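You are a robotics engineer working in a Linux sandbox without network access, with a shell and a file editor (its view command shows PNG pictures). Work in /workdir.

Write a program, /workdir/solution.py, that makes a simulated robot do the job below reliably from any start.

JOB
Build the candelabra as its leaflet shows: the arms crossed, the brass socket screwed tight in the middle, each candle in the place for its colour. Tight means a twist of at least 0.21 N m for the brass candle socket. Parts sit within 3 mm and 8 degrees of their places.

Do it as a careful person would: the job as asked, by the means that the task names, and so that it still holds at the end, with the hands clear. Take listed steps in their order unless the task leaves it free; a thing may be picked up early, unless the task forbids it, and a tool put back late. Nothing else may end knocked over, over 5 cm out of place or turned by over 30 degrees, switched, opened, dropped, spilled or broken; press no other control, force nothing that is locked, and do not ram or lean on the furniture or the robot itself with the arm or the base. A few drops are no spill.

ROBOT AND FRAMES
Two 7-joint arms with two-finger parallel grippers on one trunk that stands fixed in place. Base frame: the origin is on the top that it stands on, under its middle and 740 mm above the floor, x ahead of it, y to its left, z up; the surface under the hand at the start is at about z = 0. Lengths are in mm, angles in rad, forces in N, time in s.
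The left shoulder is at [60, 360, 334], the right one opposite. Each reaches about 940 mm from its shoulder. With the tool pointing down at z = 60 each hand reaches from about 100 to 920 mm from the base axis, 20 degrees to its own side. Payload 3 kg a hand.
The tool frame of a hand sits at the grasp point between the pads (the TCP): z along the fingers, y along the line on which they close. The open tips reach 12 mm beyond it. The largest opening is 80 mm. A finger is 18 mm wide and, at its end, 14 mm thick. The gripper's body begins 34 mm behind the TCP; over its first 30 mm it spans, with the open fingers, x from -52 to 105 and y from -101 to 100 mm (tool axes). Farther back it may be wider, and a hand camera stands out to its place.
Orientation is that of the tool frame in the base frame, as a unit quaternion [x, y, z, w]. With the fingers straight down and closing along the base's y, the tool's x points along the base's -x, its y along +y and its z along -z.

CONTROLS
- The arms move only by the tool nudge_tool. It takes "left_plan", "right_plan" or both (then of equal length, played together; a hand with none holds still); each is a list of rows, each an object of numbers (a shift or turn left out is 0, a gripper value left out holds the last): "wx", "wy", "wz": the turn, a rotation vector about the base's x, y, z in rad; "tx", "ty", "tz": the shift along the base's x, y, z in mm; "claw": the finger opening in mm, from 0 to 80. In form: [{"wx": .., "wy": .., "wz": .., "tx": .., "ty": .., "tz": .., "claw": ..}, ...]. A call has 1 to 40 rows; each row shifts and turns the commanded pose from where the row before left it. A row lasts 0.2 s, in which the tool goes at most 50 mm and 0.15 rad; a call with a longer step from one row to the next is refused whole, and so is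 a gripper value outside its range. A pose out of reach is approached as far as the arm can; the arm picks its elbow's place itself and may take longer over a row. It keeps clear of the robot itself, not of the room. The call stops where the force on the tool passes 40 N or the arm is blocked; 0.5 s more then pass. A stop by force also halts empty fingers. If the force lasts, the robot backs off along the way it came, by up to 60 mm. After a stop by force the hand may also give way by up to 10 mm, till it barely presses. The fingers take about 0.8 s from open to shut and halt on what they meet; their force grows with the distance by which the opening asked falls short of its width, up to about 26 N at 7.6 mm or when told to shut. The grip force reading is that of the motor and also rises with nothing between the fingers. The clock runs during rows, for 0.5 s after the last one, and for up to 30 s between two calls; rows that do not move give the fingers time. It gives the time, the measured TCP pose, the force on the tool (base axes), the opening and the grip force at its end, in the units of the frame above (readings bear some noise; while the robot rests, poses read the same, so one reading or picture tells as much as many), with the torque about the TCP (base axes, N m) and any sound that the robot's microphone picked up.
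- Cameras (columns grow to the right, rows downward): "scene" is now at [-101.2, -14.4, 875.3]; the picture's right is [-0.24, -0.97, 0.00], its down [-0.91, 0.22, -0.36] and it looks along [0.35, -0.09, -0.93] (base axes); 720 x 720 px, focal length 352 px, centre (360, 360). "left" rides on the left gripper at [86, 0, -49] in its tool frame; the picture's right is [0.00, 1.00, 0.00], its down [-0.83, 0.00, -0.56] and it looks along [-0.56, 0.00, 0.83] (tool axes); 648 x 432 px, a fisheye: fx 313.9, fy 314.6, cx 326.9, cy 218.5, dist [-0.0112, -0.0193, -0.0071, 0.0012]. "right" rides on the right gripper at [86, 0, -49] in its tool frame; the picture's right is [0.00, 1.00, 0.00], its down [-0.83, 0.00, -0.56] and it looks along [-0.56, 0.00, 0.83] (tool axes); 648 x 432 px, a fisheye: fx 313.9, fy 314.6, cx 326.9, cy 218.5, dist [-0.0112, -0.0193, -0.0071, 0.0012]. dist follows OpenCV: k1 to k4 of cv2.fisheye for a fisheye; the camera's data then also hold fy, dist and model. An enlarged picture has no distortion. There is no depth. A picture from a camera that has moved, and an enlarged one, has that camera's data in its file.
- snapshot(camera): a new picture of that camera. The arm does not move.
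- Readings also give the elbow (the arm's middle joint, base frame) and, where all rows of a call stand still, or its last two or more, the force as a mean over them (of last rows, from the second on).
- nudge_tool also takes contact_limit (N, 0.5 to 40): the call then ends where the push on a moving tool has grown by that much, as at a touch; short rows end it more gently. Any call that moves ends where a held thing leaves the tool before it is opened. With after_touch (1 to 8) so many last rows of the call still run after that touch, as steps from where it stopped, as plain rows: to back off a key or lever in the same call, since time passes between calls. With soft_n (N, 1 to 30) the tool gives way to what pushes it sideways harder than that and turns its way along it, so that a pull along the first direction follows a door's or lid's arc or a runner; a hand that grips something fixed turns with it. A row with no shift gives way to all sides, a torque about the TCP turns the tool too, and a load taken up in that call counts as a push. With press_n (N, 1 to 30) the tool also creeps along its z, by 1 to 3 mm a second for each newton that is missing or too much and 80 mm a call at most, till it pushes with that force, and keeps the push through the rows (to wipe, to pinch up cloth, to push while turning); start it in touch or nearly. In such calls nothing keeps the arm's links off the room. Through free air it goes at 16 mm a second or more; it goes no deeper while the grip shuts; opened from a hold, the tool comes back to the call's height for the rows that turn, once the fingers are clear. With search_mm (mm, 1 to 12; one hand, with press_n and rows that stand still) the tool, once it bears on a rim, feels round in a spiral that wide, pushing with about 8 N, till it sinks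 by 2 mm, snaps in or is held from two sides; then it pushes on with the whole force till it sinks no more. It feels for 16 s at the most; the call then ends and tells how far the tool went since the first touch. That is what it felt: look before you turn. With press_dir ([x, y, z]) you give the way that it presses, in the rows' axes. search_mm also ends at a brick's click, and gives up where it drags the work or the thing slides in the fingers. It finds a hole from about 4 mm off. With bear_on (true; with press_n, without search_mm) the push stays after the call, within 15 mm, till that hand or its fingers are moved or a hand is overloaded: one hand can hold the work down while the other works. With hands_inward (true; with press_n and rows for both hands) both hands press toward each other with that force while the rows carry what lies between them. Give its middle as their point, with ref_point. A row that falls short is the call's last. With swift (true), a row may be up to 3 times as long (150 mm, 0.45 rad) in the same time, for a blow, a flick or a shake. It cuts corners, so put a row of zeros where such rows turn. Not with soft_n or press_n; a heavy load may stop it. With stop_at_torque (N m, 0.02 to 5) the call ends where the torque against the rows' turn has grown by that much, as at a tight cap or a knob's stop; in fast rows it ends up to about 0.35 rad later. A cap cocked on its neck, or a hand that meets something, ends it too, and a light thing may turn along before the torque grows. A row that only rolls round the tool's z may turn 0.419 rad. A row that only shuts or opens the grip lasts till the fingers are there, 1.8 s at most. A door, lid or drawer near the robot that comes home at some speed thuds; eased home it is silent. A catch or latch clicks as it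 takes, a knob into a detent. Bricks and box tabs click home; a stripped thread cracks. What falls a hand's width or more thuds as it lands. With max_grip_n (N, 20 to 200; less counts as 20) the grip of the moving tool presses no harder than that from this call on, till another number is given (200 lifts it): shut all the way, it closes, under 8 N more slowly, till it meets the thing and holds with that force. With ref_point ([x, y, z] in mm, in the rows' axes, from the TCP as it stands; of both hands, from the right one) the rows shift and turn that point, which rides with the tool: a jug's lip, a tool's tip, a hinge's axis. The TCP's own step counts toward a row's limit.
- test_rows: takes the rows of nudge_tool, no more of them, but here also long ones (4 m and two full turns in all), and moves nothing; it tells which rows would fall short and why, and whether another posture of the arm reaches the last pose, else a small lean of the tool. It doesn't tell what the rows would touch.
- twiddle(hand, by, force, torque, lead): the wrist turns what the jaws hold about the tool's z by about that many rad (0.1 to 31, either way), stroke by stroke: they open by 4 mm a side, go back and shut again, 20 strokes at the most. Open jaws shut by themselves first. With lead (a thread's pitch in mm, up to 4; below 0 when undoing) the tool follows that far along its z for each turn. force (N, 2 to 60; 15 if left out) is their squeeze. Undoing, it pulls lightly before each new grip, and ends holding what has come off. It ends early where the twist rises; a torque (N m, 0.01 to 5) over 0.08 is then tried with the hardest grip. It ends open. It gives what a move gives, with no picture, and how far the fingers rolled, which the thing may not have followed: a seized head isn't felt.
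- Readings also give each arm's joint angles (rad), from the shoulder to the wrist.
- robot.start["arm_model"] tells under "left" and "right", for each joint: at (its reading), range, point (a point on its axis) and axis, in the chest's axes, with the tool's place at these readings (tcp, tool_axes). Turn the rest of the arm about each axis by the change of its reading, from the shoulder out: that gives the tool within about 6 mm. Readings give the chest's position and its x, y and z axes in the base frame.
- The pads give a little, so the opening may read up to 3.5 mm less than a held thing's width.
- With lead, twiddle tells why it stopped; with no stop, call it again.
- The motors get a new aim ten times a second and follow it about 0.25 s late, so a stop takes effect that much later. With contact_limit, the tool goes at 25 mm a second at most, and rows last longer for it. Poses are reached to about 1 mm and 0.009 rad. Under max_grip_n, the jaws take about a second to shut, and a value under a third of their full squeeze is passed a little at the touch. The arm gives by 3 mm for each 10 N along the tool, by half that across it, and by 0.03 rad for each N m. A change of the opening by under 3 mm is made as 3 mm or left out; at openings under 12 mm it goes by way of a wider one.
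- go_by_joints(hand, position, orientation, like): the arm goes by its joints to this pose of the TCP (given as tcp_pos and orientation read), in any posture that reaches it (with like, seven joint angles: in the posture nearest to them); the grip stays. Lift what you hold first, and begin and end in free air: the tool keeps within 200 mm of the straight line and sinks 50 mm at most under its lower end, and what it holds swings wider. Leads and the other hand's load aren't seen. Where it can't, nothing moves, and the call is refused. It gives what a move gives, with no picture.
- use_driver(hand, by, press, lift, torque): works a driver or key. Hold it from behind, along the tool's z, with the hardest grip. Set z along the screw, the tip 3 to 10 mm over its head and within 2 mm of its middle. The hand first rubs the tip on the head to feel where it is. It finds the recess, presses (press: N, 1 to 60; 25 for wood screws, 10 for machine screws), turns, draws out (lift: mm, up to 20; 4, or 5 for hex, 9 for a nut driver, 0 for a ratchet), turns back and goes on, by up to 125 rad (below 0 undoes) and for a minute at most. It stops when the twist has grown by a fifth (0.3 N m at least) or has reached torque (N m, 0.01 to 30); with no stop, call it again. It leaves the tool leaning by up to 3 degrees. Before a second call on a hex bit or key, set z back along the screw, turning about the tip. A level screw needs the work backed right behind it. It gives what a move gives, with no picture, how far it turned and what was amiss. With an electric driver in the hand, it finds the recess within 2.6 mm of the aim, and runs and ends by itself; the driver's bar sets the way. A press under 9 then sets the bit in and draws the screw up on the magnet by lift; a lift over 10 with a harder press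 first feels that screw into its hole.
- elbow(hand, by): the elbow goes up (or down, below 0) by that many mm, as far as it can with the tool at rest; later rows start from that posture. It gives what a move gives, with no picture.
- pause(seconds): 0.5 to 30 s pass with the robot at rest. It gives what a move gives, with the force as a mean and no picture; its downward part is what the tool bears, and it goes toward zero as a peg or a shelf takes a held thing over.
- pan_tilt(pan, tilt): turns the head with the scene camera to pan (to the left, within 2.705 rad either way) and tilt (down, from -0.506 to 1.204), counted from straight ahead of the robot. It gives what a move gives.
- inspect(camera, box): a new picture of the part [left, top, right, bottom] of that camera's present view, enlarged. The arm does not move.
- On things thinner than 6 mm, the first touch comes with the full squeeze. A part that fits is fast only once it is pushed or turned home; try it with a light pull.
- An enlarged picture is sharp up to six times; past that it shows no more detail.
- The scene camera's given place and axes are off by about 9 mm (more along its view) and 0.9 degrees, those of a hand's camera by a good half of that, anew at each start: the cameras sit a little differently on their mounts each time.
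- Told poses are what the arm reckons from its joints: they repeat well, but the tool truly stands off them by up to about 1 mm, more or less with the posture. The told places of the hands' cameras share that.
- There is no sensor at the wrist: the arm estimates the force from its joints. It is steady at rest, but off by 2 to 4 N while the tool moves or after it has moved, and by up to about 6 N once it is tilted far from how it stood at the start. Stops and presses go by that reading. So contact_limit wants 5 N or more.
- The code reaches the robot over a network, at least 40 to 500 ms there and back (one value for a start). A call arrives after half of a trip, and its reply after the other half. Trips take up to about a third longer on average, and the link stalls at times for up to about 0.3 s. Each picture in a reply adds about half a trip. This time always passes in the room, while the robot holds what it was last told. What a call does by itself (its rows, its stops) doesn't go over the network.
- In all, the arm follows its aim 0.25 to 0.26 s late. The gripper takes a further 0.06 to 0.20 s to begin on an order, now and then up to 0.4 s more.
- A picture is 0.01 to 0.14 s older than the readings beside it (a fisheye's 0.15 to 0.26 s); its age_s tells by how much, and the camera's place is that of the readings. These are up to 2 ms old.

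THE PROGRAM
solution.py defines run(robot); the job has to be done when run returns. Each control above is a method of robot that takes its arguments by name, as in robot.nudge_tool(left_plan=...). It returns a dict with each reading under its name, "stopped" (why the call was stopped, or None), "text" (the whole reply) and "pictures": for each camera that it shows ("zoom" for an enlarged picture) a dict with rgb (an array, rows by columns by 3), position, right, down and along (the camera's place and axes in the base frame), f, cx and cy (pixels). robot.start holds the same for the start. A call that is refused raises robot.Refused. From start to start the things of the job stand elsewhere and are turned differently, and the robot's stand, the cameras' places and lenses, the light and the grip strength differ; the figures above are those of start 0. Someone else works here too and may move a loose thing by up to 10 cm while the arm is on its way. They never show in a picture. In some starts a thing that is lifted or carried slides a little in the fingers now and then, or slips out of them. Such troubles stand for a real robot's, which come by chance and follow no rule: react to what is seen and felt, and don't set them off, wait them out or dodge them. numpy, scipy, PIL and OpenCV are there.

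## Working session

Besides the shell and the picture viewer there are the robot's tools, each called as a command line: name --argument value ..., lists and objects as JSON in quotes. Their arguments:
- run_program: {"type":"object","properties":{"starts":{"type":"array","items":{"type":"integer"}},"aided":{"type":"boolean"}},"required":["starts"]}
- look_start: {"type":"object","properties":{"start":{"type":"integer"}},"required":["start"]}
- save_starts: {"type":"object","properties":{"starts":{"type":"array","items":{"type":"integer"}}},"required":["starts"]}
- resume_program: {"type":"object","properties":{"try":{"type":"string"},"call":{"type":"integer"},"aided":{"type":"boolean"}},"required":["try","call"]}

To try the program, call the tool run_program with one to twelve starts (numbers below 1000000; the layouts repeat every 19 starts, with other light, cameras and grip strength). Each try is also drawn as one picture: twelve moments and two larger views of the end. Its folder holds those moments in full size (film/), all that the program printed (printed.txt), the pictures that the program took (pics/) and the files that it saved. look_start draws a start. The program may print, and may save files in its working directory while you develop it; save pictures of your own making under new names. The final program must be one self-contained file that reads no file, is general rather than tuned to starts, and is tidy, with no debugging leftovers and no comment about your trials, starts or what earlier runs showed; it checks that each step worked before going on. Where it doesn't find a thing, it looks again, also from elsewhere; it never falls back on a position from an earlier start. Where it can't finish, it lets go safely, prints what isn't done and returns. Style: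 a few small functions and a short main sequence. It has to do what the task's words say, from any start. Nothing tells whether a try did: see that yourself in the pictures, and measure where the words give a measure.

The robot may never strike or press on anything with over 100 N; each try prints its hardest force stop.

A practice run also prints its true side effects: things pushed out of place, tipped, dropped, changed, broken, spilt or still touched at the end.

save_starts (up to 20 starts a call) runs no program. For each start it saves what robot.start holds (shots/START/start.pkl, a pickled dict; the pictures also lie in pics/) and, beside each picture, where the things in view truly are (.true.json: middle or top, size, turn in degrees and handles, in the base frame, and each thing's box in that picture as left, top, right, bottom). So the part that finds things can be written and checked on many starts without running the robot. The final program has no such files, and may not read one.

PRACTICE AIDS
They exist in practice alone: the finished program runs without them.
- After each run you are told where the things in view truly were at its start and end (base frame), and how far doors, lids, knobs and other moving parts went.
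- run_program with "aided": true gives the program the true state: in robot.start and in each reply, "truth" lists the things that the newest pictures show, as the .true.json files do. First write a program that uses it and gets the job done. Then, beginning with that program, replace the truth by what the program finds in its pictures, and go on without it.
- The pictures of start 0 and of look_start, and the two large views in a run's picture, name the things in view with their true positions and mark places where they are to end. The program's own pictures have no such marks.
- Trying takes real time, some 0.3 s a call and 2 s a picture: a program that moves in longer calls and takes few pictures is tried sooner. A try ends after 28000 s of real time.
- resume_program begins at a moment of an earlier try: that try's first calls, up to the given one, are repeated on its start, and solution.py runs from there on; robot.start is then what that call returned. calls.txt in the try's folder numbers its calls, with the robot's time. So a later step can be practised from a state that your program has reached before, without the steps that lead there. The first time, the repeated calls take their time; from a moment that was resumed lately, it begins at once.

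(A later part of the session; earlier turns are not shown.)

```bash
cd /workdir; cat src/g_cell*
```

```text
# ---------------------------------------------------------------- planning moves

HEADINGS = np.arange(24) * np.pi / 12
TILTS = (0, 0.25, 0.5, 0.6, -0.25, -0.5, -0.7, -0.9, -1.05)
HOVER = 50
NOTHING = np.zeros((0, 4))


class Cell:
    """The two hands and what is known to stand on the table."""

    def __init__(self, robot):
        self.hands = [Hand(robot, side) for side in SIDES]
        self.troubles = (Setback, robot.Refused)
        self.room = np.vstack([TRUNK, chain((560, -760, 150), (560, 760, 150), 150, 28), (600 + FAR, 0, 0, FAR)])
        self.parts, self.handled = [], None
        self.setbacks, self.site_ready = 0, False
        self.failed = []    # tool poses at which this step has gone wrong

    @property
    def foot(self):
        return next((part for part in self.parts if part.kind is FOOT), None)

    def put_foot(self, frame):
        """Notes where the foot stands, with all that is seated on it."""
        change = upright(frame[:3, 3] * (1, 1, 0), yaw_of(frame)) @ inv(self.foot.frame)
        for part in self.built():
            part.frame = change @ part.frame

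    def put_seat(self, seat, at):
        """Notes where a seat is found: its arm turns on the stem, and the foot moves by the rest."""
        if seat.arm:
            stem = pose(self.foot.frame[:3, 3])
            angle = bearing(at - stem[:3, 3]) - bearing(self.place(seat)[:3, 3] - stem[:3, 3])
            for part in self.parts:
                if part.seat and seat.arm in (part.seat, part.seat.arm):
                    part.frame = rolled(stem, angle) @ inv(stem) @ part.frame
        self.put_foot(shifted(self.foot.frame, at - self.place(seat)[:3, 3]))

    def built(self):
        return [part for part in self.parts if part.seat or part.kind is FOOT]

    def seated(self, seat):
        return next((part for part in self.parts if part.seat is seat), None)

    def place(self, seat):
        """Where a seat is now. The arms have some play on the stem."""
        arm = seat.arm and self.seated(seat.arm)
        return (arm.frame @ inv(seat.arm.place) if arm else self.foot.frame) @ seat.place

    def loose(self, kind):
        return [part for part in self.parts if part.kind is kind and not part.seat]

    def missing(self):
        needed = Counter([FOOT, RACK] + [seat.kind for seat in STEPS])
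        return list((needed - Counter(part.kind for part in self.parts)).elements())

    def held(self):
        return next((hand.part for hand in self.hands if hand.part), None)

    def ready_first(self):
        return sorted(self.hands, key=Hand.parked)

    def other(self, hand):
        return self.hands[hand is self.hands[0]]

    def things(self, *without):
        """The balls of the room and of the parts on the table."""
        return np.vstack([self.room] + [part.balls() for part in self.parts if part not in without])

    def obstacles(self, hand, *without):
        """What stands in a hand's way while the other arm is parked."""
        return np.vstack([self.things(hand.part, *without), self.other(hand).body(PARKED)])


def find_way(cell, hand, q, after=None):
    """A clear way to a posture: from where the arm is, or from the pick of a move with its part in the fingers."""
    part = after.part if after else hand.part
    load = np.vstack([fingers(part.kind.width), placed(inv(after.grasp), part.kind.balls)]) if after else hand.load()
    obstacles = np.vstack([TABLE, cell.things(part, cell.other(hand).part), cell.other(hand).body()])
    return route(hand.side, after.pick if after else hand.joints, q, obstacles, load)


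def travel(cell, hand, q, goal=None):
    """Takes an arm to a posture by a clear way."""
    way, hand.hover = find_way(cell, hand, q), 0
    if way is None:
        raise Setback('no clear way for the %s arm' % hand.side)
    for n in range(1, len(way)):
        hand.swing(way[n - 1], way[n], goal if n == len(way) - 1 else None)
    hand.hover = hand.aim[2, 3]


def park(cell, hand):
    if not hand.parked():
        travel(cell, hand, PARKED)


def visit(cell, hand, tool):
    """Takes a hand to a pose in free air, if it can get there."""
    obstacles = np.vstack([TABLE, cell.obstacles(hand)])
    q, strain = posture(hand.side, tool, obstacles, hand.joints)
    if strain > 3 or clearance(placed(tool, np.vstack([PALM, hand.load()])), obstacles) < 15:
        return False
    park(cell, cell.other(hand))
    if not hand.reaches(tool) or find_way(cell, hand, q) is None:
        return False
    travel(cell, hand, q, tool)
    hand.rest()
    return True


def lookouts(cell, point):
    """Takes the hands in turn to poses over a point of the candelabra."""
    height = max(part.balls()[:, 2].max() for part in cell.built()) + 55
    for hand, off in product(cell.ready_first(), (0.8, -0.8, 0, 1.6, -1.6)):
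        if visit(cell, hand, pose((*point[:2], height), pointing(hand.heading_to(point) + off))):
            yield hand


class Reach:
    """Rates tool poses that a hand comes down to from a hover, among given obstacles."""

    def __init__(self, cell, hand, obstacles, gap, hover, touched=TABLE):
        self.cell, self.hand, self.obstacles, self.hover = cell, hand, obstacles, hover
        self.body, self.touched, self.known = np.vstack([PALM, fingers(gap)]), touched, {}

    def __call__(self, tool):
        if label(tool) not in self.known:
            self.known[label(tool)] = self.rate(tool)
        return self.known[label(tool)]

    def rate(self, tool):
        """The cost of a tool pose, and the posture for the hover."""
        side, way = self.hand.side, np.array([raised(tool, z) for z in np.linspace(0, self.hover, 4)])
        room = clearance(placed(way, self.body), self.obstacles).min()
        if min(room, clearance(placed(tool, PALM), self.touched)) < 3:
            return np.inf, None
        obstacles = np.vstack([TABLE, self.obstacles])
        low, low_strain = posture(side, tool, obstacles)
        high, high_strain = (None, np.inf) if low is None else posture(side, way[-1], obstacles, low)
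        if high is None or abs(high - low).max() > 0.9:
            return np.inf, None
        cost = max(low_strain, high_strain) + 0.12 * max(25 - room, 0) + 1.2 * (np.pi - lean_of(tool))
        cost += 3 * sum(norm((tool - past)[:2, 3]) < 25 and norm((tool - past)[:3, :3]) < 0.6 for past in self.cell.failed)
        return cost + 0.05 * abs(high - self.hand.joints).max(), high


def grasps(part, tilts, handle=None):
    """Tool poses that hold a part by its sides, or at a given point, with the finger tips off the table."""
    kind = part.kind
    if kind is FOOT:
        headings = yaw_of(part.frame) + HEADINGS[::6]
    elif kind.keyed:
        headings = yaw_of(part.frame) + np.add.outer((0, np.pi), (-0.5, -0.25, 0, 0.25, 0.5)).ravel()
    elif part.on_side():
        headings = bearing(part.frame[:, 2]) + HEADINGS[::12]
    else:
        headings = HEADINGS
    x, y, z = carry(part.frame, (0, 0, kind.grip)) if handle is None else handle
    for heading, tilt in product(headings, tilts):
        yield pose((x, y, max(z, 9 * (np.cos(tilt) + abs(np.sin(tilt))) + 1.8)), pointing(heading, tilt)) @ pose((0, 0, -3))


def poses_of(kind, frame):
    """The poses in which a part fills the same place."""
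    return [rolled(frame, yaw) for yaw in ((0, np.pi) if kind.keyed else HEADINGS)]


def seat_reach(cell, hand, seat):
    obstacles = cell.obstacles(hand)
    beside = obstacles[norm(obstacles[:, :2] - cell.place(seat)[:2, 3], axis=1) > 17]
    return Reach(cell, hand, beside, seat.kind.width + 12, seat.entry - seat.drop + 75)


def seat_cost(cell, hand, seat):
    reach = seat_reach(cell, hand, seat)
    return min(reach(tool)[0] for tool in grasps(Part(seat.kind, raised(cell.place(seat), seat.drop)), [0]))


@dataclass(eq=False)
class Move:
    cost: float
    hand: Hand
    part: Part
    grasp: np.ndarray       # the tool in the frame of the part
    pick: np.ndarray        # posture over the part
    goal: np.ndarray        # the part's pose when it is let go
    put: np.ndarray         # posture over the goal

    def stops(self):
        ends = ([] if self.hand.part else [(self.part.frame, self.pick)]) + [(self.goal, self.put)]
        return [tool for frame, q in ends for tool in (frame @ self.grasp, forward(self.hand.side, q)[0])]


def picks(cell, hand, part, tilts, extra=NOTHING, handle=None):
    """The ways in which an empty hand can get hold of a part: cost, grasp and the posture over it."""
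    obstacles, found = np.vstack([cell.obstacles(hand, part), extra]), []
    reach = Reach(cell, hand, obstacles, part.kind.width + 16, HOVER, np.vstack([TABLE, part.balls()]))
    for tool in grasps(part, tilts, handle):
        cost, over = reach(tool)
        if over is not None:
            sight = chain((raised(tool, HOVER) @ hand.camera)[:3, 3], tool[:3, 3], 7, 12)[:9]
            found.append((cost + 3 * (clearance(sight, obstacles) < 0) + 0.4 * hand.parked(), inv(part.frame) @ tool, over))
    return found


def holds(cell, hand, part, tilts):
    """The picks of a part; while a part is held, only that hold."""
    if hand.part is part:
        return [(0, inv(hand.hold), hand.joints)]
    return [] if cell.held() else picks(cell, hand, part, tilts)


def moves(part, ways, goals, put):
    """The moves that join one of the ways to hold a part with one of its goals."""
    for (pick_cost, grasp, over_part), goal in product(ways, goals):
        tool = goal @ grasp
        put_cost, over_goal = put(tool) if abs(tool[2, 1]) < 0.2 and tool[2, 2] < 0 else (np.inf, None)
        if over_goal is not None:
            yield Move(pick_cost + put_cost + 0.15 * abs(over_goal - over_part).max(), put.hand, part, grasp, over_part, goal, over_goal)


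def cheapest(cell, found):
    """The cheapest move that the robot can make, or None. The hand that it does not need is parked."""
    barred = set()
    for move in sorted(found, key=lambda move: move.cost):
        if label(move.pick) not in barred:
            park(cell, cell.other(move.hand))
            if all(map(move.hand.reaches, move.stops())):
                if find_way(cell, move.hand, move.pick) is not None and find_way(cell, move.hand, move.put, move) is not None:
                    return move
                barred.add(label(move.pick))


def plan_seating(cell, seat):
    """The best way to take a part straight from above and seat it, or None."""
    goals = poses_of(seat.kind, raised(cell.place(seat), seat.drop))
    found = []
    for hand in cell.hands:
        put = seat_reach(cell, hand, seat)
        for part in cell.loose(seat.kind):
            if not part.lies():
                found += moves(part, holds(cell, hand, part, [0]), goals, put)
    return cheapest(cell, found)


def plan_stroke(cell, socket):
    """The best long clockwise turn that a hand can give the socket, or None."""
    found = []
    for hand in cell.hands:
        reach = table_reach(cell, hand, socket)
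        for cost, grasp, over in picks(cell, hand, socket, [0]):
            q = over
            for angle in HEADINGS[1:12]:
                before, (more, q) = q, reach(rolled(socket.frame, -angle) @ grasp)
                if q is None or abs(q - before).max() > 0.6:
                    break
                cost = max(cost, more)
                found.append(Move(cost + 8 / angle, hand, socket, grasp, over, rolled(socket.frame, -angle), q))
    return cheapest(cell, found)


def finished(foot, seats=STEPS):
    """The balls of the candelabra on a foot."""
    return np.vstack([placed(foot, FOOT.balls)] + [placed(foot @ seat.place, seat.kind.balls) for seat in seats])


def hemmed_in(cell, part, hands):
    """Tells whether none of the hands could take a part straight from above once the candelabra has grown."""
    seats = STEPS[:max(n for n, seat in enumerate(STEPS) if seat.kind is part.kind)]
    ways = [way for hand in hands for way in picks(cell, hand, part, [0], finished(cell.foot.frame, seats))]
    return part.lies() or all(cost > 4 for cost, _, _ in ways)


def rehearse(cell, foot):
    """How hard it is to reach all seats, and the candles in the rack, with the foot in this pose."""
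    trial, cost = copy(cell), 0
    trial.parts = [part for part in cell.parts if part.kind in (RACK, *CANDLES)]
    if clearance(finished(foot), trial.things()) < 12:
        return np.inf
    trial.parts.append(Part(FOOT, foot))
    if any(hemmed_in(trial, part, cell.hands) for kind in CANDLES for part in trial.loose(kind)):
        return np.inf
    for seat in STEPS:
        cost = max(cost, min(seat_cost(trial, hand, seat) for hand in cell.hands))
        trial.parts.append(Part(seat.kind, trial.place(seat), seat))
    return cost


def free_spots(cell, part, obstacles):
    """A few places on the table with much room around them, the nearer the better."""
    spots = grid((200, 400), 20) + (370, 0)
    obstacles = obstacles[obstacles[:, 2] - obstacles[:, 3] < 250]
    gaps, way = cdist(spots, obstacles[:, :2]) - obstacles[:, 3], norm(spots - part.frame[:2, 3], axis=1)
    size = (norm(part.kind.balls[:, :2], axis=1) + part.kind.balls[:, 3]).max()
    tall = obstacles[:, 2] + obstacles[:, 3] > 55
    merit = np.minimum(gaps.min(1) - size, 40) + np.minimum(gaps[:, tall].min(1), 220 if part is cell.foot else 130) / 2
    merit -= 0.03 * way + 0.5 * np.maximum(300 - cdist(spots, [(60, 360), (60, -360)]).min(1), 0)
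    for _ in range(12):
        best = merit.argmax()
        yield np.r_[spots[best], 0]
        merit[norm(spots - spots[best], axis=1) < 70] = -np.inf


def table_reach(cell, hand, part):
    return Reach(cell, hand, cell.obstacles(hand, part), part.kind.width + 16, HOVER)


def landings(part):
    """Poses about the origin in which a part may be let go on its way to standing, the best first.

    The hand that has turned a part over cannot come as low as the table, so the part may have to fall a little."""
    if part.on_side():
        return [pose((0, 0, max(25 - part.kind.grip, 0))), rests(part.kind)[1]]
    return [pose((0, 0, z), about(0, 1.35)) for z in (36, 44)] if part.lies() else [pose()]


def stands_up(cell, part):
    """Tells whether a hand can easily stand a lying part up on the spot."""
    goals = poses_of(part.kind, shifted(landings(part)[0], part.middle() * (1, 1, 0)))
    return any(move.cost < 7 + cell.setbacks for hand in cell.hands
               for move in moves(part, picks(cell, hand, part, TILTS), goals, table_reach(cell, hand, part)))


def plan_setting_aside(cell, part, suits):
    """The best way to stand a part on a free spot, one that suits if there is any, or None.

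    A lying part that cannot be stood up as it lies is laid down where it can be."""
    kind = part.kind
    ways = {hand: holds(cell, hand, part, TILTS) for hand in cell.hands}
    obstacles = np.vstack([cell.things(*cell.built()) if part is cell.foot else cell.things(part)]
                          + [finished(cell.foot.frame, STEPS[:4])] * (part is not cell.foot))
    spots = list(free_spots(cell, part, obstacles)) * any(ways.values())
    for choosy, landing, spot in product((True, False), landings(part), spots):
        goals = [rolled(shifted(landing, spot), yaw) for yaw in HEADINGS]
        goals = [goal for goal in goals if clearance(placed(goal, kind.balls), obstacles) > 8]
        if goals and (not choosy or suits(upright(spot))):
            if part.on_side() and lean_of(landing) > 1:
                goals = [goal for goal in goals[::2] if stands_up(cell, Part(kind, goal))]
            move = cheapest(cell, [move for hand in cell.hands for move in moves(part, ways[hand], goals, table_reach(cell, hand, part))])
            if move:
                return move


def plan_sliding(cell, part, handles, goals):
    """The best way to move the fingers level from one of the handles, as far as to one of the goals, or None."""
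    found = [move for hand, handle in product(cell.hands, handles)
             for move in moves(part, picks(cell, hand, part, TILTS, handle=handle), goals, table_reach(cell, hand, part))]
    return cheapest(cell, [move for move in found if abs(move.put - move.pick).max() < 0.7])


def plan_dragging(cell, part):
    """The best way to slide a part to where it can be taken, or None. An arm is held by one end, the rest by their near side."""
    slides = [by for by in grid((100, 100, 0), 50) if by.any() and all(
        clearance(placed(shifted(part.frame, share * by), part.kind.balls), cell.things(part)) > 2 for share in np.linspace(0.2, 1, 9))]
    goals = [shifted(part.frame, by) for by in slides]
    goals = [goal for goal in goals if any(
        cost < 3 + cell.setbacks for hand in cell.hands for cost, _, _ in picks(cell, hand, Part(part.kind, goal), TILTS[::2]))]
    if part.kind in ARMS:
        return plan_sliding(cell, part, carry(part.frame, part.kind.balls[[0, -2], :3] * (1, 0, 0)), goals)
    outward = unit(min(((part.middle() - hand.shoulder) * (1, 1, 0) for hand in cell.hands), key=norm))
    return plan_sliding(cell, part, [part.middle() + 0.2 * part.kind.width * outward], goals)
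```

```bash
cd /workdir; cat src/h_work* src/k_main*
```

```text
# ---------------------------------------------------------------- handling the parts

LEAD = 1.25     # of the thread
TWIST = 0.3     # N m


def measure(shape, frame, view, reach, slack, yaws=(0,), step=0.7):
    """Fits a shape near the frame where it is expected. Reach is how far to search along each axis."""
    frames = [pose(frame[:3, 3], about(2, yaw) @ frame[:3, :3]) for yaw in yaws]
    return fit(shape, frames, view, grid(reach, step), slack, blur_mm=0.6 * step)


def close_up(hand, kind, frame, radius=42):
    return hand.look(carry(frame, (0, 0, max(kind.height - 30, kind.height / 2))), radius)


def locate(cell, hand, part):
    """Looks closely at a part and corrects its pose."""
    kind, turns = part.kind, part.kind.keyed or part.on_side()
    view = close_up(hand, kind, part.frame)
    view.cover = np.vstack([NOTHING] + [other.balls() for other in cell.parts if other is not part])
    frame, seen = measure(kind.shape, part.frame, view, (5, 5, 6) if part.seat else (13, 13, 0),
                          (3, 3, 3 if part.seat else 0.5, 0, 0, 0.1 * turns), (-0.08, 0, 0.08) if turns else (0,))
    if seen < 0.42:
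        raise Setback('the %s is not where it was' % kind.name)
    part.frame = frame


def approach(cell, move):
    """Brings the open fingers around a part."""
    hand, part = move.hand, move.part
    cell.handled = part
    if abs(hand.gap - part.kind.width - 16) > 3:
        hand.jaws(part.kind.width + 16)
    travel(cell, hand, move.pick, raised(part.frame @ move.grasp, HOVER))
    hand.rest()
    locate(cell, hand, part)
    tool = part.frame @ move.grasp
    if hand.glide(raised(tool, 22)):
        hand.probe(22, 5, 10)
    if norm((hand.tool - tool)[:3, 3]) > 3.5:
        raise Setback('the fingers did not get around the ' + part.kind.name)


def grip(hand, kind):
    hand.jaws(0)
    if not -5.5 < hand.gap + 1 - kind.width < 3.5:
        hand.jaws(kind.width + 16)
        raise Setback('the fingers missed the ' + kind.name)


def seize(cell, move):
    hand, part = move.hand, move.part
    approach(cell, move)
    grip(hand, part.kind)
    hand.part, hand.hold = part, inv(hand.tool) @ part.frame


def take(cell, move):
    if not move.hand.part:
        seize(cell, move)
        move.hand.glide(raised(move.hand.aim, 45), 12)


def measure_hold(hand, view):
    """Finds how the held part sits in the fingers."""
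    kind, tool = hand.part.kind, view.told @ inv(hand.camera)
    axes, pivot = tool[:3, :3], pose((0, 0, 3))
    frames = [tool @ pivot @ pose(axes=about(1, lean)) @ inv(pivot) @ hand.hold for lean in (0, -0.12, 0.12)]
    offsets = (grid((3, 1, 5), 0.7) + (0, 0, 2)) @ axes.T
    frame, seen = fit(kind.shape, frames, view, offsets, (2, 2, 2, 0.01, 0.05, 0.05 * kind.keyed), axes)
    if seen < 0.22:
        raise Setback('the %s does not sit well in the fingers' % kind.name)
    hand.hold = inv(tool) @ frame


def measure_peg(cell, hand, seat, yaw):
    """Looks at the peg from two heights and at the held part. Gives the part's place."""
    peg, top = raised(cell.place(seat), -seat.level), carry(cell.place(seat), (0, 0, seat.entry))
    on_stem = seat.peg is FOOT.shape
    stack = np.vstack([NOTHING] + [part.balls() for part in cell.parts if part.seat and on_stem])
    hand.rest(0.8)
    far = hand.look(top - (0, 0, 75), 80) if on_stem else hand.look(top - (0, 0, 10), 40)
    far.cover = np.vstack([stack, placed(hand.tool, hand.load())])
    slack = (2, 2, 0.6, 0.002, 0.002, 0.05 * on_stem)
    found, seen = measure(seat.peg, peg, far, (11, 11, 0), slack)
    if seen < 0.25:
        raise Setback('the place for the %s is not where it was' % seat.kind.name)
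    shift = (found - peg)[:3, 3] * (1, 1, 0)
    hand.glide(upright(top + shift + (0, 0, 28), yaw) @ inv(hand.hold), rest=3)
    measure_hold(hand, hand.look(carry(hand.tool @ hand.hold, (0, 0, hand.part.kind.height / 2)), 34))
    near = hand.look(top + shift - (0, 0, 8), 18 if on_stem else 28)
    near.cover = stack[stack[:, 2] < 105]
    found, seen = refine(seat.peg, found, [far, near], slack)
    tip = carry(found, (0, 0, seat.level + seat.entry))
    return upright(tip - (0, 0, seat.entry), yaw + difference(peg, found)[5])


def let_go(hand):
    part, hand.part = hand.part, None
    part.frame = hand.tool @ hand.hold
    hand.jaws(part.kind.width + 12)


def lower(cell, hand, seat, yaw):
    """Brings the held part down on its peg. Tells whether it went on."""
    place = measure_peg(cell, hand, seat, yaw)
    if not seat.kind.keyed:
        place = upright(place[:3, 3], yaw_of(hand.tool @ hand.hold))
    hand.glide(raised(place, seat.entry + 7) @ inv(hand.hold), 12)
    hand.probe(seat.entry - seat.drop - seat.thread + 6.5, 2.5, 9 if seat.arm else 14)
    home = place[2, 3] + seat.drop + seat.thread + 3
    if (hand.tool @ hand.hold)[2, 3] > home:
        hand.feel_in(8)
        place = hand.tool @ hand.hold
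    cell.put_seat(seat, place[:3, 3])
    return (hand.tool @ hand.hold)[2, 3] < home


def sighted(hand, kind, place):
    """The pose of a part that is seen to sit in a place, or None."""
    reach, yaws = ((2, 2, 5), np.linspace(-0.1, 0.1, 7)) if kind.keyed else ((4, 4, 5), [0])
    frame, seen = measure(kind.shape, place, close_up(hand, kind, place, 75 if kind.keyed else 42), reach,
                          (1, 1, 3, 0.03, 0.03, 0.1 * kind.keyed), yaws)
    miss = difference(place, frame)
    if seen > 0.25 and norm(miss[:2]) < 5 and abs(miss[2]) < 3.5 and abs(miss[3:]).max() < 0.14:
        return upright(place[:3, 3], yaw_of(frame))


def check_seat(cell, part, seat, above, *hands):
    """Makes sure by a picture that a part sits so far above its seat; in doubt, looks from elsewhere too."""
    place = raised(cell.place(seat), above)
    for hand in concatenated(hands, islice(lookouts(cell, place[:3, 3]), 2)):
        frame = sighted(hand, part.kind, place)
        if frame is not None:
            part.frame, part.seat = frame, seat
            return
    raise Setback('the %s is not in its place' % part.kind.name)


def put_on(cell, move, seat):
    hand, part = move.hand, move.part
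    travel(cell, hand, move.put, raised(move.goal @ move.grasp, seat.entry - seat.drop + 75))
    for _ in range(4):
        if lower(cell, hand, seat, yaw_of(move.goal)):
            break
        hand.lift()
    else:
        raise Setback('the %s would not go on' % part.kind.name)
    let_go(hand)
    hand.glide(raised(hand.aim, seat.entry - seat.drop + 30), 15, rest=2)
    check_seat(cell, part, seat, seat.thread, hand)


def stroke(hand, angle):
    """Turns the socket, bearing down so that the foot stays put. Tells whether its twist ended the turn."""
    grip(hand, BRASS_SOCKET)
    hand.glide(raised(hand.aim, -4))
    through = hand.glide(raised(rolled(hand.aim, angle), angle * LEAD / (2 * np.pi)), 12, stop_at_torque=TWIST)
    hand.jaws(BRASS_SOCKET.width + 12)
    return not through


def screw(cell, seat):
    """Screws the socket down till two strokes in a row are ended by its twist."""
    socket = cell.seated(seat)
    move = plan_stroke(cell, socket)
    if not move:
        raise Setback('no way to turn the brass socket')
    hand, angle = move.hand, difference(socket.frame, move.goal)[5]
    approach(cell, move)
    start, tight = raised(hand.aim, (cell.place(seat) - socket.frame)[2, 3] + 3), 0
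    for _ in range(int(45 / -angle)):
        hand.glide(start)
        tight = tight + 1 if stroke(hand, angle) else 0
        if tight == 2:
            hand.glide(raised(hand.aim, 40), 15, rest=2)
            return check_seat(cell, socket, seat, 0, hand)
    raise Setback('the brass socket does not get tight')


def topple(cell, arm):
    """Pushes over an arm that lies on its side, with a finger against the top of its hub."""
    goal = shifted(arm.frame, -42 * unit(arm.frame[:3, 2] * (1, 1, 0)))
    move = plan_sliding(cell, arm, [np.r_[arm.middle()[:2], 29]], [goal])
    if not move:
        raise Setback('no way to turn the %s over' % arm.kind.name)
    approach(cell, move)
    move.hand.glide(goal @ move.grasp, 5, contact_limit=10)
    move.hand.lift()
    cell.parts.remove(arm)


def drag(cell, part):
    """Slides a part out of a corner."""
    move = plan_dragging(cell, part)
    if not move:
        raise Setback('no way to move the ' + part.kind.name)
    hand = move.hand
    seize(cell, move)
    hand.glide(raised(move.goal @ inv(hand.hold), 1), 5, contact_limit=15)
    let_go(hand)
    part.frame, part.vetted = pose(np.r_[part.frame[:2, 3], move.goal[2, 3]], move.goal[:3, :3]), False
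    hand.lift()


def set_aside(cell, part, suits=lambda frame: True):
    """Brings a part nearer to standing on a free spot of the table. One that is left to fall over is forgotten."""
    if part.kind in ARMS and part.lies():
        return topple(cell, part)
    move = plan_setting_aside(cell, part, suits)
    if not move and not cell.held() and part is not cell.foot:
        return drag(cell, part)
    if not move:
        raise Setback('no way to move the ' + part.kind.name)
    hand, tool, inverted = move.hand, move.goal @ move.grasp, part.lies() and not part.on_side()
    take(cell, move)
    travel(cell, hand, move.put, raised(tool, HOVER))
    hand.glide(raised(tool, 12))
    hand.probe(13, 2.5, 8)
    if part is cell.foot:
        cell.put_foot(move.goal)
    let_go(hand)
    part.frame = move.goal if lean_of(move.goal) > 1 else upright(move.goal[:3, 3] * (1, 1, 0), yaw_of(move.goal))
    part.vetted = not part.lies()
    if inverted:
        cell.parts.remove(part)
    hand.lift()
# ---------------------------------------------------------------- the job

def rise(cell):
    """Takes both hands up and back from where they start."""
    for hand in cell.hands:
        x, y, z = hand.aim[:3, 3]
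        hand.glide(pose((min(x, 440), y, max(z, 400)), hand.aim[:3, :3]), 40)


def recover(cell):
    """Lifts the hands clear, looks where the foot is and forgets what may have moved."""
    cell.setbacks += 1
    for hand in cell.hands:
        cell.failed.append(hand.tool)
        hand.lift()
    if cell.foot and cell.held() is cell.foot:
        set_aside(cell, cell.foot)
    if cell.foot:
        track_foot(cell)
    if cell.site_ready:
        orient(cell)
    if cell.held() and (cell.setbacks > 1 or not cell.site_ready):
        set_aside(cell, cell.held())
    doubtful = cell.parts if cell.setbacks % 4 == 0 or cell.handled and cell.handled.kind in CANDLES else [cell.handled]
    if not cell.held():
        cell.parts = [part for part in cell.parts if part in cell.built() or part not in doubtful]


def persist(cell, step, *arguments):
    """Does a step, and after a setback takes stock and tries again."""
    cell.setbacks, cell.failed = 0, []
    for attempt in range(12):
        try:
            if attempt:
                recover(cell)
            return step(cell, *arguments)
        except cell.troubles as setback:
            print('Setback:', setback)
    raise Setback('gave up after twelve tries')


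def prepare(cell):
    rise(cell)
    persist(cell, find_leaflet)
    persist(cell, survey, [FOOT])
    for hand in reversed(cell.hands):
        persist(cell, calibrate, hand)
    persist(cell, find_leaflet)


def choose_site(cell):
    """Chooses the way of the long arm; a foot that stands too cramped is first moved."""
    for limit in (4, 6, np.inf):
        choices = [rolled(cell.foot.frame, yaw) for yaw in (0, np.pi / 2)]
        costs = [rehearse(cell, foot) for foot in choices]
        if min(costs) < limit:
            return cell.put_foot(choices[np.argmin(costs)])
        set_aside(cell, cell.foot, lambda foot: rehearse(cell, foot) < 3)
        orient(cell)
    raise Setback('no room for the candelabra')


def clear_for(cell, part, hands):
    """Moves a part toward where one of the hands can take it straight from above."""
    set_aside(cell, part, lambda frame: not hemmed_in(cell, Part(part.kind, frame), hands))
    survey(cell, KINDS)


def make_room(cell):
    """Settles where the candelabra is to grow, and moves the parts that it would hem in."""
    if not cell.site_ready:
        if not cell.seated(STEPS[1]):
            choose_site(cell)
        for part in cell.parts:
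            part.vetted = False
        cell.site_ready = True
    for _ in range(60):
        doubtful = [part for kind in KINDS[2:] for part in cell.loose(kind) if not part.vetted]
        if not doubtful or cell.held():
            return
        doubtful[0].vetted = True
        if hemmed_in(cell, doubtful[0], cell.hands):
            clear_for(cell, doubtful[0], cell.hands)


def take_stock(cell, seat):
    """Finds all the parts. One that is nowhere on the table may have dropped into its seat."""
    if not cell.site_ready:
        orient(cell)
    try:
        survey(cell, KINDS)
    except Setback:
        if cell.missing() != [seat.kind]:
            raise
        part = Part(seat.kind, cell.place(seat))
        check_seat(cell, part, seat, seat.thread)
        cell.parts.append(part)


def fill(cell, seat):
    """Puts a part in its seat; one that lies or stands awkwardly is first stood on a free spot."""
    take_stock(cell, seat)
    if cell.seated(seat):
        return
    make_room(cell)
    for _ in range(4):
        move = plan_seating(cell, seat)
        if move:
            take(cell, move)
            return put_on(cell, move, seat)
        hands = [hand for hand in cell.hands if seat_cost(cell, hand, seat) < np.inf]
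        if not hands:
            break
        spares = cell.loose(seat.kind)
        clear_for(cell, cell.held() or spares[cell.setbacks % len(spares)], hands)
    raise Setback('no way to bring the %s to its place' % seat.kind.name)


def withdraw(cell):
    """Puts down what is still held and takes the hands away."""
    for hand in cell.ready_first():
        hand.lift()
        if hand.part:
            set_aside(cell, hand.part)
        park(cell, hand)


def run(robot):
    cell = Cell(robot)
    try:
        prepare(cell)
        for seat in STEPS:
            persist(cell, fill, seat)
            if seat.thread:
                persist(cell, screw, seat)
                persist(cell, orient)
    except cell.troubles as setback:
        print('Not done (%s):' % setback, ', '.join(seat.kind.name for seat in STEPS if not cell.seated(seat)))
    try:
        withdraw(cell)
    except cell.troubles as setback:
        print('The hands are not parked:', setback)
```

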